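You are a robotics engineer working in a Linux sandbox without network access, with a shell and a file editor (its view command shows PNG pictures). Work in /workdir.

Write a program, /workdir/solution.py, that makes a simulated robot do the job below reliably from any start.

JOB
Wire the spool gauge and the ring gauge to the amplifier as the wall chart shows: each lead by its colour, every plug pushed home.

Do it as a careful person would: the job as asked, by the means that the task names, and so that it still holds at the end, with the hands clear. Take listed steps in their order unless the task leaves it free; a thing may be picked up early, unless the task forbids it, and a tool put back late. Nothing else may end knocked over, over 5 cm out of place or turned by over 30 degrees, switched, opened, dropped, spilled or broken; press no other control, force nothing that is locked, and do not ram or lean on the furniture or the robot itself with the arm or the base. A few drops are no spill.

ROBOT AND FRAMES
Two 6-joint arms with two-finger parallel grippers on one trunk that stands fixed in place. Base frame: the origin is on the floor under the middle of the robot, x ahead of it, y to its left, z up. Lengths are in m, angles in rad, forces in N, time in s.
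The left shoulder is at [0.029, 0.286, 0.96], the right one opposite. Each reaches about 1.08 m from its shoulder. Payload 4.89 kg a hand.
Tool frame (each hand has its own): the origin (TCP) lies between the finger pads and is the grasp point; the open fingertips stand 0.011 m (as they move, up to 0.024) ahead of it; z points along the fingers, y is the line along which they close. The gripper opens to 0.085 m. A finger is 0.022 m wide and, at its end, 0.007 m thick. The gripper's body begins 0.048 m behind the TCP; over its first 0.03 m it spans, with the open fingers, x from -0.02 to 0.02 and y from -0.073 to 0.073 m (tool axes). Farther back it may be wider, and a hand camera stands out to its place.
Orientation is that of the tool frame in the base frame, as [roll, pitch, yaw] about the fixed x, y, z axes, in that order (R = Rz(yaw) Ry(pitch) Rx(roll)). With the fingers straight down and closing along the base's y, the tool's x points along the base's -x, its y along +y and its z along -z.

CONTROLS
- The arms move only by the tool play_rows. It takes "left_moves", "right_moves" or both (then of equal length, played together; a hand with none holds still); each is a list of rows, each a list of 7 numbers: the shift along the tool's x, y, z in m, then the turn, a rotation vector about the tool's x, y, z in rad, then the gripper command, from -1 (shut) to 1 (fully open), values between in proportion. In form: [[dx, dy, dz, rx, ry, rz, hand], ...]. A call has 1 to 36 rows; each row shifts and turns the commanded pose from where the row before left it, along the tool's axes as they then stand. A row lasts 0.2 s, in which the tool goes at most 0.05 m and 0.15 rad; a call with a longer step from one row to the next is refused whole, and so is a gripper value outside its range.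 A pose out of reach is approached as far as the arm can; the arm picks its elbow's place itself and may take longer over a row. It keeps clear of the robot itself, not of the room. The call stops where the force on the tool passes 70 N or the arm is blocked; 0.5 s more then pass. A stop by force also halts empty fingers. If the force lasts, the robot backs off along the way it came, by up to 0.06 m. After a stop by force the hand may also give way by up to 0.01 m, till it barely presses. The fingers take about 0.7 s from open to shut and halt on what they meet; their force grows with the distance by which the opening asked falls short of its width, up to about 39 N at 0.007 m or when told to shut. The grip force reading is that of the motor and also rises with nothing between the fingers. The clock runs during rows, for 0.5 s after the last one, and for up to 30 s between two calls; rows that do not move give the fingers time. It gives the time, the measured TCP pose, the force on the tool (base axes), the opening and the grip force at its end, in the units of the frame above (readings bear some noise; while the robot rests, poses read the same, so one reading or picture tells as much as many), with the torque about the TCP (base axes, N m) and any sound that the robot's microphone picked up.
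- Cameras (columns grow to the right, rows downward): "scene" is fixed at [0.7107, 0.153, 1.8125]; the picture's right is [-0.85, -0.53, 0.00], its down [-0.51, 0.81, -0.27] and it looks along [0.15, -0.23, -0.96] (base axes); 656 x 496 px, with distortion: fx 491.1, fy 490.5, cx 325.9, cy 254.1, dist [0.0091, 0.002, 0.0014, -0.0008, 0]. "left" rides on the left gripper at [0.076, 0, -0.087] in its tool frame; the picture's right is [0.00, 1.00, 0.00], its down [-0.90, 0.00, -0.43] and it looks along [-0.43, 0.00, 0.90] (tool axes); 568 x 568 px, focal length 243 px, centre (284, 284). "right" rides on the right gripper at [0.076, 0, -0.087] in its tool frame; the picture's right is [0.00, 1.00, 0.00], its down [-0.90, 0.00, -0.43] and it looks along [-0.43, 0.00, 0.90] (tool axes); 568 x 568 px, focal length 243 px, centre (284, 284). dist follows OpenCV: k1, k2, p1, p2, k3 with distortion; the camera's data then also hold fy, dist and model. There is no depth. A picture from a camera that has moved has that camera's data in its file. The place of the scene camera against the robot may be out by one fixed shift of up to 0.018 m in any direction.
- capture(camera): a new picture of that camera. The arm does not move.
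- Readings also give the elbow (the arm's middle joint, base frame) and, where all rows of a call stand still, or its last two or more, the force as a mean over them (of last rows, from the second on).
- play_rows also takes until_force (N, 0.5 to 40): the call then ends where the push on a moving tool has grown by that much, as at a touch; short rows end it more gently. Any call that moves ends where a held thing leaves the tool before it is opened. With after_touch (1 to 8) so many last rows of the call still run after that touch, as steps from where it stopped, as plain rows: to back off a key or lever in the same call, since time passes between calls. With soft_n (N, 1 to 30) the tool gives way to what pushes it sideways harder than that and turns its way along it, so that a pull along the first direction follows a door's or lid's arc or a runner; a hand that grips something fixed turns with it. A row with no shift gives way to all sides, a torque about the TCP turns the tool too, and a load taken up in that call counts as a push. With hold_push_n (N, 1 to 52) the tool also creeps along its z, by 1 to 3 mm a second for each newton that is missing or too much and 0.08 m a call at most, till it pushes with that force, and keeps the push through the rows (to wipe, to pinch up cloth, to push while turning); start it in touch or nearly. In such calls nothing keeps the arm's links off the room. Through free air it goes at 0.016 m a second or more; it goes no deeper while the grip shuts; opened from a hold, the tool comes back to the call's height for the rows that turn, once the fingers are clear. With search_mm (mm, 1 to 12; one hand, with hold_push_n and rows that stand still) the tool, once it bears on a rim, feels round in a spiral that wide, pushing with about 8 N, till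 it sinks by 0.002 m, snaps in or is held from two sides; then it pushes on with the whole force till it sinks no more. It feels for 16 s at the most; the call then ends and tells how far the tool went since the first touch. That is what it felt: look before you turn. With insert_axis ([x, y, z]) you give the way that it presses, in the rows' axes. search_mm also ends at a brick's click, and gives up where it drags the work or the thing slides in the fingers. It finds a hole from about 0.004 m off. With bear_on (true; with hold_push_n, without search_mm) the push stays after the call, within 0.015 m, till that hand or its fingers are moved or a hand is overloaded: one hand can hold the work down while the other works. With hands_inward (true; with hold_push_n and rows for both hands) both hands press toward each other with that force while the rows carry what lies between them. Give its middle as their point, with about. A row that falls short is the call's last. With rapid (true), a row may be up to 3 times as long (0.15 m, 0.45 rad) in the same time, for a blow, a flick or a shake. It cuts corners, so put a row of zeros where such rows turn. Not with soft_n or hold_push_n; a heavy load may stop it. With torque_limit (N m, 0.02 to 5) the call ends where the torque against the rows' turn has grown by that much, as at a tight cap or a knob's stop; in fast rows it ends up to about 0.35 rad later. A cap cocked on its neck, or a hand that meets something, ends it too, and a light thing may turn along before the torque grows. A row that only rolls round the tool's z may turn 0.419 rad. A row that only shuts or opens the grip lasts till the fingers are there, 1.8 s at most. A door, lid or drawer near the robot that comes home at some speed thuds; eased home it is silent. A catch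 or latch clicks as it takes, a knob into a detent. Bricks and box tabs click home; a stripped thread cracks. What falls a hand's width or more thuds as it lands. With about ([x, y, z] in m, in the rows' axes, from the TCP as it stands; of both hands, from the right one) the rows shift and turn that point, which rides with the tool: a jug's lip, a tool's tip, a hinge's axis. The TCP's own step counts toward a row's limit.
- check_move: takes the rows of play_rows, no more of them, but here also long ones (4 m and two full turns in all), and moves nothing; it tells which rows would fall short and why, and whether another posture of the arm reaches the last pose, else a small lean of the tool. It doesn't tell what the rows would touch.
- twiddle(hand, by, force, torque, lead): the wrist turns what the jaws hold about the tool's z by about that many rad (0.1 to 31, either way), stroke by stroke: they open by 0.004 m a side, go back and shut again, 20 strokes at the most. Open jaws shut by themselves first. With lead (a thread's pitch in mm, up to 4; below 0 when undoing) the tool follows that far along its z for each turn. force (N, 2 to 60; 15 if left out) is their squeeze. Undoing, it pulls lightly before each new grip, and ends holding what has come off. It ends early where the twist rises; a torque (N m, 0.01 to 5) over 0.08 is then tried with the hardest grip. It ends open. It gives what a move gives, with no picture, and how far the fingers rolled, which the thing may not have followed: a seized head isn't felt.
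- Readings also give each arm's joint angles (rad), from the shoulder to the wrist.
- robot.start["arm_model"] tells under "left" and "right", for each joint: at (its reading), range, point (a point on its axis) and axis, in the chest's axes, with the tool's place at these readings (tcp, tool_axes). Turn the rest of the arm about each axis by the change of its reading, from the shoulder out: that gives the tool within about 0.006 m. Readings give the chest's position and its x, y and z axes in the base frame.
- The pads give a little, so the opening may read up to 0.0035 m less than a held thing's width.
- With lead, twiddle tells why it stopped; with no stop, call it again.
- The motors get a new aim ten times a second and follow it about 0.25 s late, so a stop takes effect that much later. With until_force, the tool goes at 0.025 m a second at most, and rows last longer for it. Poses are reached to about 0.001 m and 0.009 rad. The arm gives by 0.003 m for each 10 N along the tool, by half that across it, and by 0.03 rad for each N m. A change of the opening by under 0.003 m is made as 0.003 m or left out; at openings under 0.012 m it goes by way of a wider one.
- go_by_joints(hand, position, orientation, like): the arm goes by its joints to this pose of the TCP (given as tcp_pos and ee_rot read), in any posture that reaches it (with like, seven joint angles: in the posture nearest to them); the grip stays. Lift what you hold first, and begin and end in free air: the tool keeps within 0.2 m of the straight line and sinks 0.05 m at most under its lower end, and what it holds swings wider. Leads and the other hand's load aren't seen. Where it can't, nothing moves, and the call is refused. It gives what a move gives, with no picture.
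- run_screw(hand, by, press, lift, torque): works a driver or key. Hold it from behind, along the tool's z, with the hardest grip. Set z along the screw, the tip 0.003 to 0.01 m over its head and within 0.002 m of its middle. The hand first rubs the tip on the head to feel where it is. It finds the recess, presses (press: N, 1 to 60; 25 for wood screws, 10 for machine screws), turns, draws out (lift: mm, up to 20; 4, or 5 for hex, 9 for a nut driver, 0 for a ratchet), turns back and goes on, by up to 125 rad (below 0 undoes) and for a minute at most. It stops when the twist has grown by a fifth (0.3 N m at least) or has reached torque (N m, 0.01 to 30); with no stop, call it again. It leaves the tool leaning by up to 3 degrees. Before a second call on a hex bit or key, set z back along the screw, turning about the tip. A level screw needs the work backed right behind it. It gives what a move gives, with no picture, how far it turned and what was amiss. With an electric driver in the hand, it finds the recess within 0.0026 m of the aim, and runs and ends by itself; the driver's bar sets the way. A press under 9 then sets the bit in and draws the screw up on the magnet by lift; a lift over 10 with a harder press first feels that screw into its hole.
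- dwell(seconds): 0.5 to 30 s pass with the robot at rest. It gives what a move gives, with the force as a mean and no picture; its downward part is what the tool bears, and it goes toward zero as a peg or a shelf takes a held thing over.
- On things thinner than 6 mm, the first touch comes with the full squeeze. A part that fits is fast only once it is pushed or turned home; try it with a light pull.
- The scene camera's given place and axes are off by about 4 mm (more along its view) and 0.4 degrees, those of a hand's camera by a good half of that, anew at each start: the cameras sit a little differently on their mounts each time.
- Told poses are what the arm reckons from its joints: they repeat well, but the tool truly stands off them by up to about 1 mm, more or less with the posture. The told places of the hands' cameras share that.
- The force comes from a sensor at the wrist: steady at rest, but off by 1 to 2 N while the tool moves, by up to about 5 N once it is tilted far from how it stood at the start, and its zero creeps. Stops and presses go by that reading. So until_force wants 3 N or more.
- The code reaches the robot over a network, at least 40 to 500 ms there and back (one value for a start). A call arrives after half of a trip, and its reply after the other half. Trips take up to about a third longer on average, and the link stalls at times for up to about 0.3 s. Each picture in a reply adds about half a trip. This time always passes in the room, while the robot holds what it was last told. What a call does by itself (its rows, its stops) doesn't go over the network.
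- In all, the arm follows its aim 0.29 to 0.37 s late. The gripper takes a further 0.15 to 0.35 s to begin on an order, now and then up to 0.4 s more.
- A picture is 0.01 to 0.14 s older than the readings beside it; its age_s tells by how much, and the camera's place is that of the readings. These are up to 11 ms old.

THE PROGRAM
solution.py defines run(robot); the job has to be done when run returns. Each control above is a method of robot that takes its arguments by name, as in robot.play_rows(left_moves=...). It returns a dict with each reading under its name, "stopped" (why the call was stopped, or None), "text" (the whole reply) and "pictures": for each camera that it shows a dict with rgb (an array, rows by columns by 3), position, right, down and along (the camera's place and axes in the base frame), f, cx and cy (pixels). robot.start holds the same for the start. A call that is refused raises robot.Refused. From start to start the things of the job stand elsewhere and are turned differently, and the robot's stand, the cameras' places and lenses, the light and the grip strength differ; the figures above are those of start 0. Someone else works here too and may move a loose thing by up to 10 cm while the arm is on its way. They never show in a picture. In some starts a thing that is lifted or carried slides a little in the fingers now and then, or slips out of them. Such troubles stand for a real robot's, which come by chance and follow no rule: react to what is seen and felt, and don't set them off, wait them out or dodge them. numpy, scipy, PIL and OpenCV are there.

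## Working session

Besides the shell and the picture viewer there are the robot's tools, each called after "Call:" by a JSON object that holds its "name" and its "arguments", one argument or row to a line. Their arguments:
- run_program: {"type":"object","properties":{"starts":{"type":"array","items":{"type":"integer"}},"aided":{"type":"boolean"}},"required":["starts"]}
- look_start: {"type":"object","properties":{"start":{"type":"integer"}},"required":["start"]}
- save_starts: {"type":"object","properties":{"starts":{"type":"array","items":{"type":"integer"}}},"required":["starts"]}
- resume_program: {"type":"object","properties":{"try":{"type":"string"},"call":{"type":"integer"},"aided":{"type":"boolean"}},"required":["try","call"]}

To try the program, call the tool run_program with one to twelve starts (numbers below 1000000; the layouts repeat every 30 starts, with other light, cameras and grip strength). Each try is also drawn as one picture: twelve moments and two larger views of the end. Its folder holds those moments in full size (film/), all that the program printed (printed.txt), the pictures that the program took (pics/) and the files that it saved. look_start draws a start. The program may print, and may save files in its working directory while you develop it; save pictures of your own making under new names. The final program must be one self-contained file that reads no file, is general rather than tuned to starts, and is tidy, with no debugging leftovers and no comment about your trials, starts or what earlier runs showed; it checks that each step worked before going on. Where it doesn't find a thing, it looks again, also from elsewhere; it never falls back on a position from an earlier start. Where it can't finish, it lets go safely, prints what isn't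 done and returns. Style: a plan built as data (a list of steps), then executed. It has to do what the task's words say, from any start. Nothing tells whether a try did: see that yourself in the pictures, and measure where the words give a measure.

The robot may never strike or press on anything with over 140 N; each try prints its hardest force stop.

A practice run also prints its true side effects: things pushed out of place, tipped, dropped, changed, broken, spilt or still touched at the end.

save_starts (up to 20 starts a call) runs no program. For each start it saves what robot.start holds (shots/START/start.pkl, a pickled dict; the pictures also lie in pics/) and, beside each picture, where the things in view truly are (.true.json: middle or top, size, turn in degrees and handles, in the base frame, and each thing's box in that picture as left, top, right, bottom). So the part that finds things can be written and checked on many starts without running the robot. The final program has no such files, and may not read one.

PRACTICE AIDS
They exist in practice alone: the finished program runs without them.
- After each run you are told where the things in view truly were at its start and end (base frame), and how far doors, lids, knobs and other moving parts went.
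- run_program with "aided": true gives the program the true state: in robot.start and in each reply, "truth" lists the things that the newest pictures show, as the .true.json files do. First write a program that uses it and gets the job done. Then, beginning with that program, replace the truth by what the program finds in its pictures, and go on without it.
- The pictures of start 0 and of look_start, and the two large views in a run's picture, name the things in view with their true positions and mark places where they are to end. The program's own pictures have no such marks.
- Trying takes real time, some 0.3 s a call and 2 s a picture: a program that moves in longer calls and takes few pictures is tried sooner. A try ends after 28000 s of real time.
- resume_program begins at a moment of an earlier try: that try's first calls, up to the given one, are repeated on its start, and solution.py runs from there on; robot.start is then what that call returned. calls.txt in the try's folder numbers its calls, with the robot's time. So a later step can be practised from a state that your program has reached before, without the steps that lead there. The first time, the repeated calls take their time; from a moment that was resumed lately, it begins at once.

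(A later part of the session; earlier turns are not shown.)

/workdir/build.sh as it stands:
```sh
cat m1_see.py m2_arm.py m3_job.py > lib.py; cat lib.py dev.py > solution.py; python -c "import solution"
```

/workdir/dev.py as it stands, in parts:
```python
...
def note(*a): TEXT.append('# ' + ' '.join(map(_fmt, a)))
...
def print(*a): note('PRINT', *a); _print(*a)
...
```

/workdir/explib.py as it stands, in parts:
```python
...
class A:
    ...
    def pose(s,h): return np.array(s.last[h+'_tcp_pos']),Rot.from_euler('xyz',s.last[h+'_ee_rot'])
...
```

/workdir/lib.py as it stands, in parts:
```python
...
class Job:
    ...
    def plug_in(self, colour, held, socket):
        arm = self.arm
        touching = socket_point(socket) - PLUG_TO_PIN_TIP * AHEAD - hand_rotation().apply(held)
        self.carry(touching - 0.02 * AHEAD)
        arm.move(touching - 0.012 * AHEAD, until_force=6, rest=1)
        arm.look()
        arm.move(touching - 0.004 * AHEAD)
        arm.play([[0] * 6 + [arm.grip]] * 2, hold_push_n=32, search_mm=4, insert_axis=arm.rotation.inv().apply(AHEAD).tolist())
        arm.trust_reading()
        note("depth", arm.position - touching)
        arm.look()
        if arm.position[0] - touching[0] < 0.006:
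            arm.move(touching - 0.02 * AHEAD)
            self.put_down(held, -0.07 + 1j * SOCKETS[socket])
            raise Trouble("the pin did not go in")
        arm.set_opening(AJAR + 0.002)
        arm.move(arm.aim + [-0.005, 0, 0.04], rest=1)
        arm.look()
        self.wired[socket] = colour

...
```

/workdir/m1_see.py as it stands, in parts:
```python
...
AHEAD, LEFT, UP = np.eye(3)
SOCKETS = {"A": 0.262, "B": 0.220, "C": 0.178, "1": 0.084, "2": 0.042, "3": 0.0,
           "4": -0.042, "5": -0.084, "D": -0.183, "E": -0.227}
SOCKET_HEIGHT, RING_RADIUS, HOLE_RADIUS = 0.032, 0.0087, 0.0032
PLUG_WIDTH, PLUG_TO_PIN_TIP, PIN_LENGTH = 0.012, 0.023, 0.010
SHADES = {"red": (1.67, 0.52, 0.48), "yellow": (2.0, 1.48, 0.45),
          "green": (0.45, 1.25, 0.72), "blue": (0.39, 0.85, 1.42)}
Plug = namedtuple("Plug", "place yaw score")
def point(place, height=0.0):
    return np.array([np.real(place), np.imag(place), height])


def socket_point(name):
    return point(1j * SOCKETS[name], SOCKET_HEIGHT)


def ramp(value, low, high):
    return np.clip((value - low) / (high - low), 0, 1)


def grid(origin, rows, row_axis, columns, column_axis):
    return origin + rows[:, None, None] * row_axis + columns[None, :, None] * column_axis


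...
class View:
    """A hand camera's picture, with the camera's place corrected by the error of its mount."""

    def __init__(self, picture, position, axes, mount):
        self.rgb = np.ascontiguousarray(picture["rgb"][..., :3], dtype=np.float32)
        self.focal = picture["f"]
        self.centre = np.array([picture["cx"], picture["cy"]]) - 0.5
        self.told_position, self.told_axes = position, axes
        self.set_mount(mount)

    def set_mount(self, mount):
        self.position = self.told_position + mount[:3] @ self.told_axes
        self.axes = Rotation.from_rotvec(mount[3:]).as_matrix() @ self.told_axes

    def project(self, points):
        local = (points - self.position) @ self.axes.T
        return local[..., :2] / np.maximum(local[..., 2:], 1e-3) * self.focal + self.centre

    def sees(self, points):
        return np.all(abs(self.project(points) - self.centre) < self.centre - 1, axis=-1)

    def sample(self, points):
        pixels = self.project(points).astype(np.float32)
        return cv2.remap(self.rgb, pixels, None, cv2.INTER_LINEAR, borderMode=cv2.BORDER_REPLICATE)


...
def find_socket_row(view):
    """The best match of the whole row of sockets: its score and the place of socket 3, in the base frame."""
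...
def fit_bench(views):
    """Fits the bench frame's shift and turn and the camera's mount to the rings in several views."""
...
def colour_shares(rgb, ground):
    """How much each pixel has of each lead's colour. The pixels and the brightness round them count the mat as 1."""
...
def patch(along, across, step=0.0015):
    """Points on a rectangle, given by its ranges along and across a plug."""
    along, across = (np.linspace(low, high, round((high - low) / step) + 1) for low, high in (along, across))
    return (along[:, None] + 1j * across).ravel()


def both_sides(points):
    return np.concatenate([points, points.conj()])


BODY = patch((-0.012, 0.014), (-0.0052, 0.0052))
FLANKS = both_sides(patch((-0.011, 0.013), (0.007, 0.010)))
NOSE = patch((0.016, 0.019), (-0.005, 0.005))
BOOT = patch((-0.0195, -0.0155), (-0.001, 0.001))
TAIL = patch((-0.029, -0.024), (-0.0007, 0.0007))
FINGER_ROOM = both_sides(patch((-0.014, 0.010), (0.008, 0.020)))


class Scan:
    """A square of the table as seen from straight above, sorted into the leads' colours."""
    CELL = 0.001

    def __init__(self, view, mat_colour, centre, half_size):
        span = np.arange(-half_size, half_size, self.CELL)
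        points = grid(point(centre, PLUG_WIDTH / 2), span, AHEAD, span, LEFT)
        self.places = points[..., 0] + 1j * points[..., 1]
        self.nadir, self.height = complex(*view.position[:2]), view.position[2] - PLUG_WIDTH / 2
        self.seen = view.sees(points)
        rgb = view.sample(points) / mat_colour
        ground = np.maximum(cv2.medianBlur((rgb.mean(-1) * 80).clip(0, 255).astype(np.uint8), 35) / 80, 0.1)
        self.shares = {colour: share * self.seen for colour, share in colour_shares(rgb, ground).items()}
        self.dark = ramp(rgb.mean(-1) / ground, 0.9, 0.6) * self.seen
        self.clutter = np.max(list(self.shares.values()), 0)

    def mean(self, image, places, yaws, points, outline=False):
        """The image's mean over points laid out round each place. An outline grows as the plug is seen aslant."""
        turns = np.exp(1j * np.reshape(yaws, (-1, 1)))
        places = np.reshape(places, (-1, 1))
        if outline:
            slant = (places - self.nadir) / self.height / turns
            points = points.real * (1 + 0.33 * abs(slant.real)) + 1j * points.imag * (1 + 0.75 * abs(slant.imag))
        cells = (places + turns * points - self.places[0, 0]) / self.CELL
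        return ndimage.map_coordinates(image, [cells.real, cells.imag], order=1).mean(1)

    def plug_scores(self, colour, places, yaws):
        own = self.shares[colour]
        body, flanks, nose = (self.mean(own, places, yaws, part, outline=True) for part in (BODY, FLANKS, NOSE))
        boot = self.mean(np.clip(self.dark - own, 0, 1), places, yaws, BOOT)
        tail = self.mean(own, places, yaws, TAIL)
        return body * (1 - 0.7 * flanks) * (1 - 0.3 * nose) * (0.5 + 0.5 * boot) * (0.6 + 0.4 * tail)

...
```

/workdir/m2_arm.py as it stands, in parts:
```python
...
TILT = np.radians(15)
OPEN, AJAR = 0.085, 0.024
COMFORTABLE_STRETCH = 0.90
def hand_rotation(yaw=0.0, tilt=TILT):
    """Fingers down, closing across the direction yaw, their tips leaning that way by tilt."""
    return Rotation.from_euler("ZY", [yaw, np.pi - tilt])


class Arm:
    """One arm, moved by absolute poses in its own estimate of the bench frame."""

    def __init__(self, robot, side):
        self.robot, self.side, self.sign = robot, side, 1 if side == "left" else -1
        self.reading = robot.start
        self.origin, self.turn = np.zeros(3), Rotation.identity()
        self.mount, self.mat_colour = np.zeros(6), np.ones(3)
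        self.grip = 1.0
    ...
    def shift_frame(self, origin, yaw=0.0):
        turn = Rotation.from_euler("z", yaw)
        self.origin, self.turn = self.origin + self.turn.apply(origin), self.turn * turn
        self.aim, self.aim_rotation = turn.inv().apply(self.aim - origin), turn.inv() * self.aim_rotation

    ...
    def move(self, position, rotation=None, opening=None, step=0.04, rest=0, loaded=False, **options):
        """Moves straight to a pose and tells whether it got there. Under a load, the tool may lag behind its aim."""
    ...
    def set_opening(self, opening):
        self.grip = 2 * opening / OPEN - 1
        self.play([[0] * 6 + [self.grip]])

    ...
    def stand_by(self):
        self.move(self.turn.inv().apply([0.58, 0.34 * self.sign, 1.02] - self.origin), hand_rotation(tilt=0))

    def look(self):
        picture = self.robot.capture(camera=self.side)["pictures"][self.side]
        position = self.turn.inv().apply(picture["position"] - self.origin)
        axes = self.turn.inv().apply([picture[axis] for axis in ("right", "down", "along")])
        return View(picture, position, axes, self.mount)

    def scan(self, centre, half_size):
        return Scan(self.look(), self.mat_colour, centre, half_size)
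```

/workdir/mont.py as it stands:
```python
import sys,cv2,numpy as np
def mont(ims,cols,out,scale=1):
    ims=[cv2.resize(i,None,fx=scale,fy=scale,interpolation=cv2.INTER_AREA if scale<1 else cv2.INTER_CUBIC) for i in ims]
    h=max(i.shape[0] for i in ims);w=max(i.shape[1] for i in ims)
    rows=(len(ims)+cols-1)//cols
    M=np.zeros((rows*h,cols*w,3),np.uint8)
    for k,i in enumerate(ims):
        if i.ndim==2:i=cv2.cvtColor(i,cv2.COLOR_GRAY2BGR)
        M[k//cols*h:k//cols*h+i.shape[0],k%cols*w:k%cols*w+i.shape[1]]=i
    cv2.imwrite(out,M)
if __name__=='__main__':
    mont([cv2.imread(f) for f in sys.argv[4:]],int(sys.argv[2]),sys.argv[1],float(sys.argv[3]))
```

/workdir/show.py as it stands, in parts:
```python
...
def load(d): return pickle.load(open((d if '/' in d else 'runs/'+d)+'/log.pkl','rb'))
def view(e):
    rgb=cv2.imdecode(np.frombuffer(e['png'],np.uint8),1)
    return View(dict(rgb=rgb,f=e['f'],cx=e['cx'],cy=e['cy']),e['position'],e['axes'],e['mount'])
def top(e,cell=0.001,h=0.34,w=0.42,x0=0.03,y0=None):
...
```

```bash
cd /workdir; python - <<'EOF'
s=open('m1_see.py').read()
a=s.index('BODY = patch')
s=s[:a]+'''BODY = patch((-0.012, 0.014), (-0.0052, 0.0052))
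FLANKS = both_sides(patch((-0.011, 0.013), (0.007, 0.010)))
NOSE = patch((0.016, 0.019), (-0.005, 0.005))
BOOT = patch((-0.0195, -0.0155), (-0.001, 0.001))
TAIL = patch((-0.029, -0.024), (-0.0007, 0.0007))
CABLE = patch((-0.010, 0.010), (-0.0007, 0.0007))
CABLE_ROOM = both_sides(patch((-0.014, 0.014), (0.005, 0.020)))
FINGER_ROOM = both_sides(patch((-0.014, 0.010), (0.008, 0.020)))
RESTING_ROOM = patch((-0.030, 0.026), (-0.024, 0.024), 0.002)


class Scan:
    """A square of the table as seen from straight above, sorted into the leads' colours."""
    CELL = 0.001

    def __init__(self, view, centre, half_size):
        span = np.arange(-half_size, half_size, self.CELL)
        points = grid(point(centre, PLUG_WIDTH / 2), span, AHEAD, span, LEFT)
        self.places = points[..., 0] + 1j * points[..., 1]
        self.nadir, self.height = complex(*view.position[:2]), view.position[2] - PLUG_WIDTH / 2
        rgb, seen = view.sample(points), view.sees(points)
        ground = np.maximum(cv2.medianBlur((rgb.mean(-1) * 80).clip(0, 255).astype(np.uint8), 35) / 80, 0.1)
        self.shares = {colour: share * seen for colour, share in colour_shares(rgb, ground).items()}
        self.dark = ramp(rgb.mean(-1) / ground, 0.9, 0.6) * seen
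        self.clutter = np.max(list(self.shares.values()), 0)

    def mean(self, image, places, yaws, points, outline=False):
        """The image's mean over points laid out round each place. An outline grows as the plug is seen aslant."""
        turns = np.exp(1j * np.reshape(yaws, (-1, 1)))
        places = np.reshape(places, (-1, 1))
        if outline:
            slant = (places - self.nadir) / self.height / turns
            points = points.real * (1 + 0.33 * abs(slant.real)) + 1j * points.imag * (1 + 0.75 * abs(slant.imag))
        cells = (places + turns * points - self.places[0, 0]) / self.CELL
        return ndimage.map_coordinates(image, [cells.real, cells.imag], order=1, mode="nearest").mean(1)

    def plug_scores(self, colour, places, yaws):
        own = self.shares[colour]
        covered = 0.6 * (self.clutter - own)
        body = self.mean(own + covered, places, yaws, BODY, outline=True)
        flanks, nose = (self.mean(own, places, yaws, part, outline=True) for part in (FLANKS, NOSE))
        boot = self.mean(np.clip(self.dark + covered - own, 0, 1), places, yaws, BOOT)
        tail = self.mean(own + covered, places, yaws, TAIL)
        return body * (1 - 0.7 * flanks) * (1 - 0.3 * nose) * (0.5 + 0.5 * boot) * (0.6 + 0.4 * tail)

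    def plugs(self, colour):
        """The plugs of this colour that lie on the table, the surest first."""
        filled = ndimage.uniform_filter(self.shares[colour], 9) * (self.places.real < -0.015)
        order = np.argsort(-filled[::2, ::2], axis=None)[:1200]
        places = self.places[::2, ::2].flat[order[filled[::2, ::2].flat[order] > 0.55]]
        places, yaws = (part.ravel() for part in np.meshgrid(places, np.radians(np.arange(-180, 180, 12))))
        scores = np.append(self.plug_scores(colour, places, yaws), 0)
        shifts, turns = np.meshgrid(patch((-0.003, 0.003), (-0.003, 0.003)), np.linspace(-0.15, 0.15, 7))
        found = []
        while scores.max() > 0.4:
            place, yaw = places[scores.argmax()], yaws[scores.argmax()]
            scores[scores.argmax()] = 0
            for size in (1, 0.4):
                near = self.plug_scores(colour, place + size * shifts, yaw + size * turns)
                place, yaw = place + size * shifts.flat[near.argmax()], yaw + size * turns.flat[near.argmax()]
            if near.max() > 0.53:
                found.append(Plug(place, yaw, near.max()))
            offsets = (places - place) * np.exp(-1j * yaw)
            scores[:-1][(abs(offsets.real) < 0.022) & (abs(offsets.imag) < 0.010)] = 0
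        return found

    def is_covered(self, colour, plug):
        return self.mean(self.clutter - self.shares[colour], plug.place, plug.yaw, BODY)[0] > 0.12

    def crowding(self, plug):
        """The share of the fingers' room beside a plug that other things take up."""
        return self.mean(self.clutter, plug.place, plug.yaw, FINGER_ROOM)[0]

    def free_place(self, wish, reach, plug):
        """The clearest place near the wished one for this plug to lie."""
        places = wish + patch((-reach, reach), (-reach, reach), 0.005)
        places = places[(places.real < -0.05) & (places.real > -0.2) & (places.imag > -0.24)]
        others = self.clutter * (abs(self.places - plug.place) > 0.025)
        taken = self.mean(others, places, np.zeros(len(places)), RESTING_ROOM)
        return places[np.argmin(taken + 0.5 * abs(places - wish))]

    def way_along(self, colour, start):
        """How far each point lies from start along the cable; bare table counts as much longer."""
        cost = np.where(self.shares[colour] > 0.4, 1, np.where(self.clutter + self.dark > 0.5, 2, 12)) * self.CELL
        way = np.where(abs(self.places - start) < 0.008, 0.0, 9.0)
        for _ in range(400):
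            way = np.minimum(way, cv2.erode(way, np.ones((3, 3))) + cost)
        return way

    def cable_grips(self, colour, end, from_far_end):
        """Where to grip the cable near a plug at end, or near its other plug: place, yaw toward that plug and length to it."""
        own = self.shares[colour] > 0.6
        way = self.way_along(colour, end)
        own &= way < 0.45
        if not own.any():
            return []
        if from_far_end:
            way = way[own].max() - way
        chosen = own & (way > 0.03) & (way < 0.2) & (self.places.real > -0.27) & (self.places.real < -0.02)
        places, lengths = self.places[chosen][::3], way[chosen][::3]
        turns = np.radians(np.arange(-90, 90, 10))
        straight = np.array([self.mean(self.shares[colour], places, np.full(len(places), turn), CABLE) for turn in turns])
        yaws = turns[straight.argmax(0)]
        ahead, behind = (self.mean(way, places, yaws, np.array([step])) for step in (0.006, -0.006))
        yaws = np.angle(np.exp(1j * yaws) * np.where(ahead < behind, 1, -1))
        cost = lengths + self.mean(self.clutter, places, yaws, CABLE_ROOM) + 0.3 * (1 - straight.max(0))
        return [(places[i], yaws[i], lengths[i]) for i in np.argsort(cost)]


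def plug_end(view, colour, centre, rotation, corner, across):
    """The ray, in a plug's axes, past the edge near this corner where the plug's colour ends, and the edge's sharpness."""
    eye = rotation.inv().apply(view.position - centre)[[0, 2]]
    expected = eye[0] + (corner[0] - eye[0]) * eye[1] / (eye[1] - corner[1])
    along = expected + np.arange(-0.010, 0.008, 0.0002)
    rgb = view.sample(grid(centre, along, rotation.apply(AHEAD), np.array(across), rotation.apply(LEFT))).mean(1)
    pure = np.full(3, 0.6) if colour == "white" else SHADES[colour] - np.mean(SHADES[colour])
    falls = -10 * ndimage.gaussian_filter1d(rgb @ pure / (pure @ SHADES.get(colour, [1.9] * 3)), 4, order=1, mode="nearest")
    return eye, np.array([along[falls.argmax()], 0]), falls.max()


BOOT_END, BODY_FRONT = np.array([-0.0221, 0.002]), np.array([0.013, 0.0055])
ON_CABLE, BESIDE_PIN = (-0.0008, 0, 0.0008), (-0.004, -0.003, 0.003, 0.004)


def held_plug_error(view, colour, centre, rotation):
    """How much higher and more nose-up a held plug sits than expected, or None if it is not seen."""
    ends = [plug_end(view, colour, centre, rotation, *feature) for feature in ((BOOT_END, ON_CABLE), (BODY_FRONT, BESIDE_PIN))]
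    if min(sharpness for _, _, sharpness in ends) < 0.1:
        return None

    def misfit(error):
        corners = [complex(*corner) * np.exp(1j * error[1]) + 1j * error[0] for corner in (BOOT_END, BODY_FRONT)]
        return [np.angle((corner - complex(*eye)) / complex(*(edge - eye))) for corner, (eye, edge, _) in zip(corners, ends)]

    return least_squares(misfit, np.zeros(2), x_scale=[0.001, 0.05]).x


def socket_gap(view, colour, socket):
    """How far the plug in a socket stands out from home, or None if no plug of this colour is in it."""
    home = socket_point(socket) - HOME_DEPTH * AHEAD
    eye, edge, sharpness = plug_end(view, colour, home, Rotation.identity(), BODY_FRONT, BESIDE_PIN)
    body = view.sample(grid(home, np.arange(-0.010, 0.004, 0.001), AHEAD, np.array(BESIDE_PIN), LEFT))
    if sharpness < 0.1 or colour_shares(body, 0.8)[colour].mean() < 0.5:
        return None
    return BODY_FRONT[0] - eye[0] - (edge[0] - eye[0]) * (1 - BODY_FRONT[1] / eye[1])

'''
s=s.replace('''    def __init__(self, picture, position, axes, mount):
        self.rgb = np.ascontiguousarray(picture["rgb"][..., :3], dtype=np.float32)''','''    def __init__(self, picture, position, axes, mount, mat_colour):
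        self.rgb = np.ascontiguousarray(picture["rgb"][..., :3] / mat_colour, dtype=np.float32)''')
s=s.replace('''"""A hand camera's picture, with the camera's place corrected by the error of its mount."""''','''"""A hand camera's picture in units of the mat's colour, its place corrected by the error of the camera's mount."""''')
s=s.replace("PLUG_WIDTH, PLUG_TO_PIN_TIP, PIN_LENGTH = 0.012, 0.023, 0.010","PLUG_WIDTH, PLUG_TO_PIN_TIP, HOME_DEPTH = 0.012, 0.023, 0.0138")
open('m1_see.py','w').write(s)
s=open('m2_arm.py').read()
s=s.replace("View(picture, position, axes, self.mount)","View(picture, position, axes, self.mount, self.mat_colour)")
s=s.replace('''
    def scan(self, centre, half_size):
        return Scan(self.look(), self.mat_colour, centre, half_size)
''','')
s=s.replace('''class Arm:''','''def clears_units(position, rotation):
    """Whether the fingers, the gripper's body and the camera keep off the units with the tool at this pose."""
    corners = [(x * half_x + middle, y * half_y, z) for x in (-1, 1) for y in (-1, 1) for middle, half_x, half_y, z in
               ((0, 0.011, 0.02, 0.024), (0, 0.012, 0.046, -0.035), (0, 0.02, 0.066, -0.06), (0.076, 0.03, 0.03, -0.07))]
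    x, y, z = (position + rotation.apply(corners)).T
    return not np.any((x > np.where(z < 0.075, -0.004, 0.012)) & (y < 0.32))


class Arm:''')
open('m2_arm.py','w').write(s)
s=open('show.py').read()
s=s.replace("e['axes'],e['mount'])","e['axes'],e['mount'],e['mat'])").replace("*1.25)","*125)").replace("*1.5)","*150)")
open('show.py','w').write(s)
EOF
cat > m3_job.py <<'EOF'

# ---------------------------------------------------------------- the job

CHART = {"red": ("A", "2"), "yellow": ("B", "3"), "blue": ("C", "1"), "green": ("5", "D"), "white": ("4", "E")}

# A step takes a lead's loose plugs, named from left to right, to sockets or to places on the table. The long leads are
# laid aside till the short ones are in, so that no wired lead comes to lie on a loose plug.
PLAN = [
    ("yellow", [-0.07 + 0.41j, -0.07 + 0.355j]),
    ("red", ["A", -0.06 + 0.22j]),
    ("blue", ["C", "1"]),
    ("white", [-0.06 + 0.025j, -0.06 - 0.03j]),
    ("green", ["5", "D"]),
    ("white", ["4", -0.06 - 0.133j]),
    ("white", ["E"]),
    ("red", ["2"]),
    ("yellow", ["B", "3"]),
]

SURVEY_POSES = [(0.68, 0.08, 0.92), (0.70, -0.02, 0.92), (0.66, 0.2, 0.95)]
CALIBRATION_POSES = [(-0.10, 0.13, 0.125, 0, 0), (-0.06, 0.05, 0.095, 40, 15), (-0.06, 0.13, 0.095, -40, 15),
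                     (-0.06, 0.13, 0.095, 0, 45), (-0.05, 0.2, 0.075, 0, 20), (-0.05, 0.05, 0.075, 0, 20)]
SWEEP = (0.22, 0.02, -0.16, 0.38)
GRASP_BEHIND, GRASP_HEIGHT, CARRY_HEIGHT, LOOK_HEIGHT = 0.009, 0.0275, 0.085, 0.19
CABLE_WIDTH, LEAD_SPAN = 0.004, 0.27
HOME_TOLERANCE = 0.0016


class Trouble(Exception):
    """Something did not work, and the hand holds nothing."""


class NoGrip(Trouble):
    """The fingers cannot take a plug where it lies."""


def grasp_pose(place, yaw):
    return point(place - GRASP_BEHIND * np.exp(1j * yaw), GRASP_HEIGHT), hand_rotation(yaw)


def can_grasp(place, yaw):
    return abs(yaw) < np.radians(125) and clears_units(*grasp_pose(place, yaw))


def target_place(target):
    return 1j * SOCKETS[target] - HOME_DEPTH if target in SOCKETS else target


class Job:
    def __init__(self, robot):
        self.arms = [Arm(robot, side) for side in ("left", "right")]
        self.arm = self.arms[0]
        self.wired = set()
        self.last_seen = {}

    # ---- choosing an arm and looking

    def use(self, arm):
        if arm is not self.arm:
            self.arm.rise(LOOK_HEIGHT)
            self.arm.stand_by()
            self.arm = arm

    def use_arm_for(self, *places):
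        """Changes arms if the other one reaches the places with more ease, and tells whether they are in easy reach."""
        def stretch(arm):
            return max(arm.stretch(*grasp_pose(place, 0)) for place in places)

        best = min(self.arms, key=stretch)
        if stretch(self.arm) > min(stretch(best) + 0.04, max(stretch(best), COMFORTABLE_STRETCH)):
            self.use(best)
        return stretch(self.arm) <= COMFORTABLE_STRETCH

    def find_bench(self):
        self.arms[1].stand_by()
        for position in SURVEY_POSES:
            self.arm.move(np.array(position), hand_rotation(tilt=np.radians(35)), rest=1)
            score, socket = find_socket_row(self.arm.look())
            if score > 0.55:
                break
        else:
            raise Trouble("the sockets were not found")
        for arm in reversed(self.arms):
            self.use(arm)
            arm.shift_frame(socket - SOCKET_HEIGHT * UP)
            self.calibrate()

    def calibrate(self):
        """Sets the arm's bench frame, its camera's mount and the mat's colour from several looks at the sockets."""
        arm, views = self.arm, []
        for x, y, z, yaw, tilt in CALIBRATION_POSES:
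            rotation = hand_rotation(np.radians(yaw * arm.sign), np.radians(tilt))
            arm.move(np.array([x, y * arm.sign, z]), rotation, AJAR, rest=1)
            views.append(arm.look())
        mat = grid(np.zeros(3), np.arange(-0.24, -0.08, 0.003), AHEAD, np.arange(-0.24, 0.3, 0.003), LEFT)
        arm.mat_colour = np.median(views[0].sample(mat)[views[0].sees(mat)], 0)
        fit = fit_bench(views)
        if fit is None:
            raise Trouble("the sockets were not seen clearly")
        origin, yaw, arm.mount = fit
        arm.shift_frame(origin, yaw)

    def look_down(self, y):
        """A view of the table from above, from as near to y as the arm comes."""
        self.use_arm_for(-0.05 + 1j * y)
        position, rotation = np.array([-0.09, y, LOOK_HEIGHT]), hand_rotation(tilt=0)
        for _ in range(20):
            if self.arm.stretch(position, rotation) > COMFORTABLE_STRETCH:
                position += 0.01 * self.arm.sign * LEFT
        self.arm.move(position, rotation, OPEN, rest=1)
        return self.arm.look()

    def overview(self, y):
        scan = Scan(self.look_down(y), -0.14 + 1j * y, 0.19)
        for colour in set(CHART) - set(self.last_seen):
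            plugs = scan.plugs(colour)[:2]
            if len(plugs) == 2:
                self.last_seen[colour] = np.mean([plug.place.imag for plug in plugs])
        return scan

    def find_plugs(self, colour, count, laid):
        """A scan and so many loose plugs of a lead from left to right, leaving out one that was just laid down."""
        known = self.last_seen.get(colour)
        wishes = list(SWEEP) if known is None else [known, known + 0.09, known - 0.09, *SWEEP]
        for y in wishes:
            for _ in range(2):
                scan = self.overview(np.clip(y, -0.24, 0.42))
                plugs = [plug for plug in scan.plugs(colour) if laid is None or abs(plug.place - laid) > 0.025][:count]
                middle = np.mean([plug.place.imag for plug in plugs] or [y])
                if abs(middle - y) < 0.09:
                    break
                y = middle
            if plugs:
                self.last_seen[colour] = middle
            if len(plugs) == count:
                return scan, sorted(plugs, key=lambda plug: -plug.place.imag)
        return None, []

    # ---- handling

    def holds(self, width):
        return abs(self.arm.opening - width) < 0.002

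    def lower(self, position, rotation=None):
        """Comes down to a pose gently, or to just above whatever is met first."""
        arm = self.arm
        if arm.aim[2] < position[2] + 0.016 or arm.move(position + 0.014 * UP, rotation, until_force=5):
            if arm.move(position, rotation, step=0.002, until_force=4):
                return
        arm.move(arm.position + 0.001 * UP)

    def let_go(self):
        self.arm.set_opening(AJAR)
        self.arm.rise(CARRY_HEIGHT)

    def pick(self, colour, plug):
        """Takes a plug off the table and gives its middle in the tool's axes."""
        arm = self.arm
        position, rotation = grasp_pose(plug.place, plug.yaw)
        arm.move(np.append(position[:2], CARRY_HEIGHT), rotation, AJAR, rest=1)
        scan = Scan(arm.look(), plug.place, 0.06)
        near = [seen for seen in scan.plugs(colour) if abs(seen.place - plug.place) < 0.016 and np.cos(seen.yaw - plug.yaw) > 0.8]
        if not near:
            raise Trouble("the plug is not where it was")
        plug, crowding = near[0], scan.crowding(near[0])
        note(plug, crowding)
        position, rotation = grasp_pose(plug.place, plug.yaw)
        arm.move(np.append(position[:2], CARRY_HEIGHT - 0.015), rotation, until_force=5)
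        for over_cables in (False, True)[int(crowding > 0.04):]:
            self.lower(position + over_cables * CABLE_WIDTH * UP)
            if arm.position[2] > GRASP_HEIGHT + 0.007:
                break
            arm.set_opening(0)
            if self.holds(PLUG_WIDTH):
                return arm.rotation.inv().apply(point(plug.place, PLUG_WIDTH / 2) - arm.position) * [1, 0, 1]
            if arm.opening < 0.002:
                raise Trouble("the fingers shut on nothing")
            arm.set_opening(AJAR)
        raise NoGrip("the fingers have no room at the plug")

    def carry(self, place, width, yaw=0.0, height=CARRY_HEIGHT):
        """Lifts what the hand holds and brings the tool over a place, minding the pull of the lead."""
        arm = self.arm
        for position, rotation in ((np.append(arm.aim[:2], height), None), (point(place, height), hand_rotation(yaw))):
            for force in (6, 8, 10):
                arrived = arm.move(position, rotation, until_force=force)
                if not self.holds(width):
                    raise Trouble("it slipped out of the fingers")
                if arrived:
                    break
            else:
                self.lower(np.append(arm.aim[:2], GRASP_HEIGHT + CABLE_WIDTH))
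                raise Trouble("the lead is caught")

    def put_down(self, held, place):
        position = point(place, PLUG_WIDTH / 2 + 0.001) - hand_rotation().apply(held)
        self.carry(complex(*position[:2]), PLUG_WIDTH)
        self.lower(position)
        self.let_go()

    def draw_out(self, colour, scan, end, from_far_end=False):
        """Lifts a plug that the fingers cannot take by its cable, and lays it out in a clear place, pointing ahead."""
        arm = self.arm
        for place, yaw, length in scan.cable_grips(colour, end, from_far_end):
            hand_yaw = yaw if abs(yaw) < np.radians(100) else yaw - np.copysign(np.pi, yaw)
            if can_grasp(place, hand_yaw):
                break
        else:
            raise Trouble("the cable has no free stretch")
        position, rotation = grasp_pose(place, hand_yaw)
        note("DRAW", place, yaw, length)
        arm.move(np.append(position[:2], CARRY_HEIGHT), rotation, AJAR)
        self.lower(position)
        arm.set_opening(0)
        if not self.holds(CABLE_WIDTH):
            raise Trouble("no grip on the cable")
        hanging = min(length, 0.1) + 0.02
        arm.move(arm.aim + point(-0.5 * hanging * np.exp(1j * yaw), 0.02), until_force=6)
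        goal = scan.free_place(place, 0.08, Plug(place, yaw, 0))
        turned = 0 if hand_yaw == yaw else -np.copysign(np.radians(100), yaw)
        self.carry(goal - 0.4 * hanging, CABLE_WIDTH, turned, GRASP_HEIGHT + hanging)
        arm.move(point(max(goal.real - hanging, -0.27) + 1j * goal.imag, GRASP_HEIGHT + 0.008), until_force=5)
        self.let_go()
        self.last_seen[colour] = goal.imag

    # ---- plugging in

    def push(self, touching):
        """Pushes the held plug along the socket's axis till it has snapped in and goes no deeper; gives the depth reached."""
        arm, snapped = self.arm, False
        for force in (28, 34, 40, 40):
            arm.move(touching + 0.028 * AHEAD, step=0.0015, loaded=True, until_force=force)
            depth = arm.position[0] - touching[0]
            if snapped or depth < 0.004 or not self.holds(PLUG_WIDTH):
                break
            snapped = "snap" in arm.reading["text"]
        return depth

    def insert(self, colour, held, socket):
        """Brings the held plug's pin into a socket, by where the camera sees the plug in the fingers."""
        arm, tip = self.arm, socket_point(socket) - PLUG_TO_PIN_TIP * AHEAD
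        waiting = tip - 0.014 * AHEAD - hand_rotation().apply(held)
        for offset in (0, 0, 0.002, -0.002):
            arm.move(waiting, hand_rotation(), step=0.01, rest=1, until_force=20)
            if not self.holds(PLUG_WIDTH):
                return
            level = arm.rotation * hand_rotation().inv()
            error = held_plug_error(arm.look(), colour, arm.position + arm.rotation.apply(held), level)
            note("ERR", error if error is None else [error[0] * 1000, np.degrees(error[1])])
            if error is None or abs(error[1]) > np.radians(10):
                break
            rise, pitch = (value if abs(value) > noise else 0 for value, noise in zip(error, (0.001, np.radians(2))))
            rotation = hand_rotation(tilt=TILT - pitch)
            touching = tip + (offset - rise) * UP - rotation.apply(held)
            arm.move(touching - 0.004 * AHEAD, rotation)
            depth = self.push(touching)
            note("depth", depth)
            if depth > 0.004:
                return
            held = held - hand_rotation().inv().apply(depth * AHEAD)
        arm.move(waiting - 0.01 * AHEAD, hand_rotation())
        self.put_down(held, -0.08 + 1j * SOCKETS[socket])
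        raise Trouble("the pin did not go in")

    def release_at(self, colour, socket):
        """Lets go at a socket and gives the gap that is seen between the plug and home."""
        arm = self.arm
        arm.move(arm.position, loaded=True)
        arm.set_opening(AJAR + 0.002)
        arm.move(arm.aim + [-0.005, 0, 0.04], rest=1)
        gap = socket_gap(arm.look(), colour, socket)
        note("GAP", gap)
        return gap

    def seat(self, colour, socket, gap):
        """Takes hold of a plug that stands out of its socket again, until it is seen to be home."""
        arm = self.arm
        for _ in range(3):
            if gap is None or gap < HOME_TOLERANCE:
                break
            middle = socket_point(socket) - (HOME_DEPTH + gap) * AHEAD
            position = grasp_pose(complex(*middle[:2]), 0)[0] + (SOCKET_HEIGHT - PLUG_WIDTH / 2 - 0.002) * UP
            arm.move(position + 0.04 * UP, hand_rotation(), AJAR)
            self.lower(position)
            arm.set_opening(0)
            self.insert(colour, arm.rotation.inv().apply(middle - arm.position) * [1, 0, 1], socket)
            gap = self.release_at(colour, socket)
        if gap is None:
            self.last_seen[colour] = SOCKETS[socket]
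            raise Trouble(f"the plug is not in socket {socket}")
        self.wired.add(socket)

    def plug_in(self, colour, held, socket):
        waiting = socket_point(socket) - (PLUG_TO_PIN_TIP + 0.02) * AHEAD - hand_rotation().apply(held)
        self.carry(complex(*waiting[:2]), PLUG_WIDTH)
        self.insert(colour, held, socket)
        self.seat(colour, socket, self.release_at(colour, socket))

    # ---- the steps

    def bring(self, colour, scan, plug, target):
        """Takes one plug to its target; gives the place where it was laid down, if it was."""
        in_reach = self.use_arm_for(plug.place, target_place(target))
        if not in_reach:
            self.use_arm_for(plug.place)
        held = self.pick(colour, plug)
        if target in SOCKETS and self.arm.stretch(*grasp_pose(target_place(target), 0)) <= COMFORTABLE_STRETCH + 0.01:
            return self.plug_in(colour, held, target)
        place = target_place(target) - 0.07 if target in SOCKETS else scan.free_place(target, 0.015, plug)
        self.put_down(held, place)
        return place

    def carry_out(self, colour, targets):
        """Carries out one step of the plan. Of two plugs, the one that leads the way goes first."""
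        targets = [target for target in targets if target not in self.wired]
        laid, blocked, troubles = None, False, 0
        while targets and troubles < 7:
            try:
                scan, plugs = self.find_plugs(colour, len(targets), laid)
                note("STEP", colour, targets, plugs)
                if not plugs:
                    troubles += 1
                    self.uncover(colour, laid)
                    continue
                first = -int(sum(plug.place.imag for plug in plugs) > sum(target_place(target).imag for target in targets))
                plug, target = plugs[first], targets[first]
                if blocked or scan.is_covered(colour, plug) or not can_grasp(plug.place, plug.yaw):
                    blocked, troubles = False, troubles + 1
                    self.draw_out(colour, scan, plug.place)
                    continue
                place = self.bring(colour, scan, plug, target)
                if place is not None and target in SOCKETS:
                    self.last_seen[colour], troubles = place.imag, troubles + 1
                    continue
                targets.remove(target)
                laid = place if targets else laid
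                if targets:
                    self.last_seen[colour] = plugs[first + 1].place.imag
                elif place is not None:
                    self.last_seen[colour] = np.mean([spot.imag for spot in (place, laid) if spot is not None])
                else:
                    self.last_seen[colour] = np.imag(laid or 0)
            except Trouble as trouble:
                print(f"{colour} lead: {trouble}")
                blocked, troubles = isinstance(trouble, NoGrip), troubles + 1
                self.let_go()

    def uncover(self, colour, laid):
        """Draws out the hidden end of a lead, which is found by following the cable from the other end."""
        ends = [target_place(socket) for socket in CHART[colour] if socket in self.wired] + ([] if laid is None else [laid])
        scan = self.overview(np.mean([self.last_seen.get(colour, 0)] + [end.imag for end in ends]))
        ends += [plug.place for plug in scan.plugs(colour)]
        if not ends:
            raise Trouble("its plugs were not found")
        self.draw_out(colour, scan, ends[0], from_far_end=True)

    def inspect(self):
        """Looks at every socket, pushes home what stands out, and forgets plugs that are gone."""
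        for group in ("ABC", "123", "45DE"):
            view = self.look_down(np.mean([SOCKETS[socket] for socket in group]))
            for colour, sockets in CHART.items():
                for socket in set(sockets) & set(group) & self.wired:
                    note("FINAL", socket, socket_gap(view, colour, socket))


def run(robot):
    job = Job(robot)
    job.find_bench()
    for colour, targets in PLAN:
        job.carry_out(colour, targets)
    job.inspect()
    job.arm.stand_by()
    print(sorted(job.wired))
EOF
sh build.sh; cat > t_hand.py <<'EOF'
import sys
from show import *
np.set_printoptions(precision=1,suppress=True,linewidth=200)
for d in sys.argv[1:]:
  L=load(d);out=[]
  for k,e in enumerate(L):
    if e['tag']=='plug_in' and L[k-1]['tag']=='pick':
        c=e['tcp']+e['rot']@[-0.002,0,0.023]
        t=min(e['truth'],key=lambda t:np.linalg.norm(t['local']-c));col=t['name'].split()[0]
        c[0]=t['local'][0]
        R=Rotation.from_matrix(e['rot'])*hand_rotation().inv()
        er=held_plug_error(view(e),col,c,R)
        so=min(SOCKETS,key=lambda n:abs(SOCKETS[n]-c[1]));g=socket_gap(view(L[k+2]),col,so)
        gs=[socket_gap(view(f),col,so) for f in L[-2:] if abs(f['tcp'][1]-SOCKETS[so])<0.14]
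        print(k,col[:3],er*[1000,57],'true %.1f'%((t['local']-c)[2]*1e3),'gap',so,[None if g is None else round(float(g*1e3),1) for g in [g]+gs])
EOF
python t_hand.py 010_start0 010_start5
```

```text
22 red [-0.4  0.6] true 0.1 gap A [None, 2.2]
27 red [ 0.4 -0. ] true -0.4 gap A [2.5, 2.2]
36 blu [0.2 0.1] true 0.4 gap C [0.4, -0.0]
42 blu [0.  0.6] true 0.3 gap 1 [0.4, -0.2]
54 gre [0.2 0.5] true 0.3 gap 5 [0.8, 1.2]
60 gre [-0.3  0.2] true 0.2 gap D [1.7, 2.0]
66 whi [ 0.6 -0.2] true 0.1 gap E [0.4, 0.4]
72 whi [0.1 0.2] true 0.1 gap 4 [0.4, -0.6]
78 red [-0.3  0.2] true -0.1 gap 2 [0.8, -0.4]
84 yel [-0.1  0.1] true -0.7 gap 3 [0.4, -0.2, 0.8]
90 yel [0.6 0.1] true -0.0 gap B [3.1, 2.5]
22 red [-0.2  0.5] true 0.4 gap A [0.4, 1.2]
31 blu [0.2 0.4] true 0.2 gap C [0.6, 1.2]
37 blu [-4.3  0.5] true -4.6 gap 1 [0.8, 1.4]
49 gre [-0.6 -0.4] true -0.8 gap 5 [0.8, 1.2]
55 gre [-4.1  0.1] true -4.4 gap D [0.8, 1.2]
61 whi [-0.2  0.5] true 0.3 gap E [0.6, 1.8]
76 red [-0.7  0.3] true 0.4 gap 2 [0.2, 1.0]
82 yel [0. 0.] true 1.0 gap 3 [0.6, 1.4, 2.7]
88 yel [ 0.5 -1.3] true 0.6 gap B [0.4, 0.4]
```

Call:
{"name": "run_program", "arguments": {
  "starts": [33,42,40,36,38,45],
  "aided": true
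}}

```text
start 33: the program ran to its end; ended at 633 s after 320 calls; force stops 0; side effects: none; picture: runs/012_start33/film.png
truly, at the start (base frame, m): yellow lead middle [0.636, 0.311, 0.744]; yellow plug middle [0.728, 0.374, 0.746], turned 109.0 degrees; yellow plug middle [0.747, 0.329, 0.747], turned 111.0 degrees; red lead middle [0.668, 0.287, 0.743]; red plug middle [0.78, 0.279, 0.746], turned 73.0 degrees; red plug middle [0.766, 0.232, 0.746], turned 77.0 degrees; blue lead middle [0.682, 0.152, 0.743]; blue plug middle [0.788, 0.19, 0.746], turned 98.0 degrees; blue plug middle [0.794, 0.143, 0.746], turned 98.0 degrees; white lead middle [0.638, -0.028, 0.743]; white plug middle [0.738, 0.022, 0.746], turned 104.0 degrees; white plug middle [0.749, -0.017, 0.747], turned 107.0 degrees; green lead middle [0.657, -0.062, 0.744]; green plug middle [0.767, -0.099, 0.746], turned 60.0 degrees; green plug middle [0.733, -0.139, 0.746], turned 61.0 degrees; brass end stop middle [0.72, -0.225, 0.758], turned -90.0 degrees
truly, at the end (base frame, m): yellow lead middle [0.74, 0.215, 0.759]; yellow plug middle [0.837, 0.325, 0.772], turned 90.0 degrees; yellow plug middle [0.837, 0.105, 0.772], turned 90.0 degrees; red lead middle [0.74, 0.256, 0.759]; red plug middle [0.837, 0.367, 0.772], turned 90.0 degrees; red plug middle [0.837, 0.147, 0.772], turned 90.0 degrees; blue lead middle [0.729, 0.237, 0.755]; blue plug middle [0.837, 0.283, 0.772], turned 90.0 degrees; blue plug middle [0.837, 0.189, 0.772], turned 90.0 degrees; white lead middle [0.736, -0.029, 0.756]; white plug middle [0.837, 0.063, 0.772], turned 90.0 degrees; white plug middle [0.837, -0.122, 0.772], turned 90.0 degrees; green lead middle [0.729, -0.03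, 0.755]; green plug middle [0.837, 0.021, 0.772], turned 90.0 degrees; green plug middle [0.837, -0.078, 0.772], turned 90.0 degrees; test shaft middle [0.665, -0.405, 0.765], turned 180.0 degrees
['1', '2', '3', '4', '5', 'A', 'B', 'C', 'D', 'E']

start 42: the program ran to its end; ended at 664 s after 325 calls; force stops 0; side effects: none; picture: runs/012_start42/film.png
truly, at the start (base frame, m): yellow lead middle [0.586, 0.208, 0.743]; yellow plug middle [0.691, 0.247, 0.746], turned 98.0 degrees; yellow plug middle [0.697, 0.2, 0.746], turned 98.0 degrees; red lead middle [0.619, 0.087, 0.744]; red plug middle [0.721, 0.137, 0.746], turned 104.0 degrees; red plug middle [0.729, 0.091, 0.747], turned 107.0 degrees; blue lead middle [0.662, 0.038, 0.744]; blue plug middle [0.777, 0.04, 0.746], turned 82.0 degrees; blue plug middle [0.762, -0.006, 0.746], turned 80.0 degrees; white lead middle [0.626, -0.029, 0.744]; white plug middle [0.73, -0.048, 0.746], turned 65.0 degrees; white plug middle [0.721, -0.096, 0.746], turned 67.0 degrees; green lead middle [0.676, -0.125, 0.743]; green plug middle [0.79, -0.119, 0.746], turned 76.0 degrees; green plug middle [0.778, -0.166, 0.746], turned 76.0 degrees; brass end stop middle [0.72, -0.325, 0.758], turned -90.0 degrees
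truly, at the end (base frame, m): yellow lead middle [0.74, 0.115, 0.759]; yellow plug middle [0.837, 0.225, 0.772], turned 90.0 degrees; yellow plug middle [0.837, 0.005, 0.772], turned 90.0 degrees; red lead middle [0.741, 0.155, 0.756]; red plug middle [0.837, 0.267, 0.772], turned 91.0 degrees; red plug middle [0.837, 0.047, 0.772], turned 90.0 degrees; blue lead middle [0.754, 0.084, 0.759]; blue plug middle [0.837, 0.183, 0.772], turned 91.0 degrees; blue plug middle [0.837, 0.089, 0.772], turned 91.0 degrees; white lead middle [0.759, -0.088, 0.762]; white plug middle [0.836, -0.037, 0.772], turned 89.0 degrees; white plug middle [0.836, -0.222, 0.773], turned 89.0 degrees; green lead middle [0.73, -0.133, 0.754]; green plug middle [0.837, -0.079, 0.772], turned 90.0 degrees; green plug middle [0.837, -0.178, 0.772], turned 90.0 degrees; vee block middle [0.68, -0.38, 0.758], turned -90.0 degrees
['1', '2', '3', '4', '5', 'A', 'B', 'C', 'D', 'E']

start 40: the program ran to its end; ended at 602 s after 340 calls; force stops 0; side effects: none; picture: runs/012_start40/film.png
truly, at the start (base frame, m): yellow lead middle [0.746, 0.201, 0.743]; yellow plug middle [0.849, 0.157, 0.746], turned 54.0 degrees; yellow plug middle [0.821, 0.118, 0.746], turned 54.0 degrees; red lead middle [0.706, 0.045, 0.743]; red plug middle [0.815, 0.02, 0.746], turned 64.0 degrees; red plug middle [0.794, -0.023, 0.746], turned 64.0 degrees; blue lead middle [0.71, -0.085, 0.743]; blue plug middle [0.822, -0.085, 0.746], turned 77.0 degrees; blue plug middle [0.811, -0.132, 0.746], turned 77.0 degrees; white lead middle [0.714, -0.226, 0.743]; white plug middle [0.815, -0.177, 0.746], turned 103.0 degrees; white plug middle [0.826, -0.224, 0.746], turned 103.0 degrees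; green lead middle [0.703, -0.349, 0.743]; green plug middle [0.8, -0.294, 0.746], turned 107.0 degrees; green plug middle [0.814, -0.339, 0.746], turned 107.0 degrees; vee block middle [0.73, -0.48, 0.758], turned -90.0 degrees
truly, at the end (base frame, m): yellow lead middle [0.79, 0.015, 0.759]; yellow plug middle [0.887, 0.125, 0.772], turned 90.0 degrees; yellow plug middle [0.887, -0.095, 0.772], turned 90.0 degrees; red lead middle [0.79, 0.056, 0.758]; red plug middle [0.887, 0.167, 0.772], turned 90.0 degrees; red plug middle [0.887, -0.053, 0.772], turned 90.0 degrees; blue lead middle [0.779, 0.034, 0.754]; blue plug middle [0.887, 0.083, 0.772], turned 90.0 degrees; blue plug middle [0.887, -0.011, 0.772], turned 90.0 degrees; white lead middle [0.785, -0.229, 0.759]; white plug middle [0.887, -0.137, 0.772], turned 90.0 degrees; white plug middle [0.887, -0.322, 0.772], turned 90.0 degrees; green lead middle [0.779, -0.227, 0.755]; green plug middle [0.887, -0.179, 0.772], turned 90.0 degrees; green plug middle [0.887, -0.278, 0.772], turned 90.0 degrees; vee block middle [0.73, -0.48, 0.758], turned -90.0 degrees
['1', '2', '3', '4', '5', 'A', 'B', 'C', 'D', 'E']

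start 36: the program ran to its end; ended at 669 s after 319 calls; force stops 0; side effects: none; picture: runs/012_start36/film.png
truly, at the start (base frame, m): yellow lead middle [0.657, 0.261, 0.743]; yellow plug middle [0.768, 0.268, 0.746], turned 81.0 degrees; yellow plug middle [0.761, 0.22, 0.746], turned 81.0 degrees; red lead middle [0.591, 0.113, 0.743]; red plug middle [0.702, 0.125, 0.746], turned 84.0 degrees; red plug middle [0.697, 0.078, 0.746], turned 84.0 degrees; blue lead middle [0.684, -0.031, 0.743]; blue plug middle [0.783, 0.022, 0.746], turned 106.0 degrees; blue plug middle [0.796, -0.024, 0.746], turned 103.0 degrees; white lead middle [0.619, -0.114, 0.744]; white plug middle [0.718, -0.06, 0.746], turned 107.0 degrees; white plug middle [0.729, -0.107, 0.746], turned 106.0 degrees; green lead middle [0.715, -0.162, 0.743]; green plug middle [0.795, -0.08, 0.746], turned 116.0 degrees; green plug middle [0.816, -0.123, 0.746], turned 116.0 degrees; brass end stop middle [0.72, -0.325, 0.758], turned -90.0 degrees
truly, at the end (base frame, m): yellow lead middle [0.74, 0.115, 0.758]; yellow plug middle [0.837, 0.225, 0.772], turned 90.0 degrees; yellow plug middle [0.837, 0.005, 0.772], turned 90.0 degrees; red lead middle [0.74, 0.156, 0.759]; red plug middle [0.837, 0.267, 0.772], turned 90.0 degrees; red plug middle [0.837, 0.047, 0.772], turned 90.0 degrees; blue lead middle [0.729, 0.137, 0.754]; blue plug middle [0.837, 0.183, 0.772], turned 90.0 degrees; blue plug middle [0.837, 0.089, 0.772], turned 90.0 degrees; white lead middle [0.735, -0.129, 0.759]; white plug middle [0.837, -0.037, 0.772], turned 90.0 degrees; white plug middle [0.837, -0.222, 0.772], turned 90.0 degrees; green lead middle [0.73, -0.14, 0.755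]; green plug middle [0.837, -0.079, 0.772], turned 90.0 degrees; green plug middle [0.837, -0.178, 0.772], turned 90.0 degrees; vee block middle [0.68, -0.38, 0.758], turned -90.0 degrees
['1', '2', '3', '4', '5', 'A', 'B', 'C', 'D', 'E']

start 38: the program ran to its end; ended at 594 s after 323 calls; force stops 0; side effects: none; picture: runs/012_start38/film.png
truly, at the start (base frame, m): yellow lead middle [0.586, 0.243, 0.743]; yellow plug middle [0.697, 0.256, 0.746], turned 85.0 degrees; yellow plug middle [0.692, 0.208, 0.746], turned 84.0 degrees; red lead middle [0.611, 0.152, 0.743]; red plug middle [0.717, 0.116, 0.746], turned 59.0 degrees; red plug middle [0.692, 0.075, 0.746], turned 59.0 degrees; blue lead middle [0.716, 0.055, 0.743]; blue plug middle [0.793, 0.141, 0.746], turned 97.0 degrees; blue plug middle [0.8, 0.093, 0.746], turned 97.0 degrees; white lead middle [0.645, -0.063, 0.743]; white plug middle [0.757, -0.063, 0.746], turned 78.0 degrees; white plug middle [0.747, -0.11, 0.746], turned 78.0 degrees; green lead middle [0.615, -0.254, 0.743]; green plug middle [0.714, -0.203, 0.746], turned 105.0 degrees; green plug middle [0.726, -0.25, 0.746], turned 105.0 degrees; brass end stop middle [0.72, -0.325, 0.758], turned -90.0 degrees
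truly, at the end (base frame, m): yellow lead middle [0.74, 0.115, 0.758]; yellow plug middle [0.836, 0.225, 0.772], turned 90.0 degrees; yellow plug middle [0.837, 0.005, 0.772], turned 90.0 degrees; red lead middle [0.74, 0.156, 0.757]; red plug middle [0.836, 0.267, 0.772], turned 91.0 degrees; red plug middle [0.837, 0.048, 0.772], turned 89.0 degrees; blue lead middle [0.739, 0.102, 0.755]; blue plug middle [0.837, 0.183, 0.772], turned 90.0 degrees; blue plug middle [0.837, 0.089, 0.772], turned 90.0 degrees; white lead middle [0.735, -0.128, 0.758]; white plug middle [0.837, -0.037, 0.772], turned 90.0 degrees; white plug middle [0.837, -0.222, 0.772], turned 90.0 degrees; green lead middle [0.729, -0.127, 0.755]; green plug middle [0.837, -0.079, 0.772], turned 90.0 degrees; green plug middle [0.837, -0.178, 0.772], turned 90.0 degrees; vee block middle [0.68, -0.38, 0.758], turned -90.0 degrees
['1', '2', '3', '4', '5', 'A', 'B', 'C', 'D', 'E']

start 45: the program ran to its end; ended at 696 s after 318 calls; force stops 0; side effects: none; picture: runs/012_start45/film.png
truly, at the start (base frame, m): yellow lead middle [0.602, 0.271, 0.743]; yellow plug middle [0.709, 0.238, 0.746], turned 61.0 degrees; yellow plug middle [0.685, 0.197, 0.746], turned 61.0 degrees; red lead middle [0.66, 0.184, 0.744]; red plug middle [0.766, 0.152, 0.746], turned 61.0 degrees; red plug middle [0.743, 0.11, 0.746], turned 61.0 degrees; blue lead middle [0.642, 0.066, 0.743]; blue plug middle [0.754, 0.061, 0.746], turned 75.0 degrees; blue plug middle [0.742, 0.015, 0.746], turned 75.0 degrees; white lead middle [0.611, -0.05, 0.743]; white plug middle [0.722, -0.044, 0.746], turned 81.0 degrees; white plug middle [0.715, -0.092, 0.746], turned 81.0 degrees;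 green lead middle [0.691, -0.262, 0.743]; green plug middle [0.797, -0.227, 0.746], turned 96.0 degrees; green plug middle [0.802, -0.275, 0.746], turned 96.0 degrees; brass end stop middle [0.72, -0.325, 0.758], turned -90.0 degrees
truly, at the end (base frame, m): yellow lead middle [0.741, 0.122, 0.76]; yellow plug middle [0.837, 0.225, 0.772], turned 90.0 degrees; yellow plug middle [0.837, 0.005, 0.772], turned 90.0 degrees; red lead middle [0.742, 0.149, 0.758]; red plug middle [0.837, 0.267, 0.772], turned 91.0 degrees; red plug middle [0.837, 0.047, 0.772], turned 89.0 degrees; blue lead middle [0.729, 0.137, 0.754]; blue plug middle [0.837, 0.183, 0.772], turned 90.0 degrees; blue plug middle [0.837, 0.089, 0.772], turned 90.0 degrees; white lead middle [0.735, -0.129, 0.758]; white plug middle [0.837, -0.037, 0.772], turned 90.0 degrees; white plug middle [0.837, -0.222, 0.772], turned 90.0 degrees; green lead middle [0.729, -0.127, 0.755]; green plug middle [0.837, -0.079, 0.772], turned 90.0 degrees; green plug middle [0.837, -0.178, 0.772], turned 90.0 degrees; vee block middle [0.68, -0.38, 0.758], turned -90.0 degrees
['1', '2', '3', '4', '5', 'A', 'B', 'C', 'D', 'E']
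```

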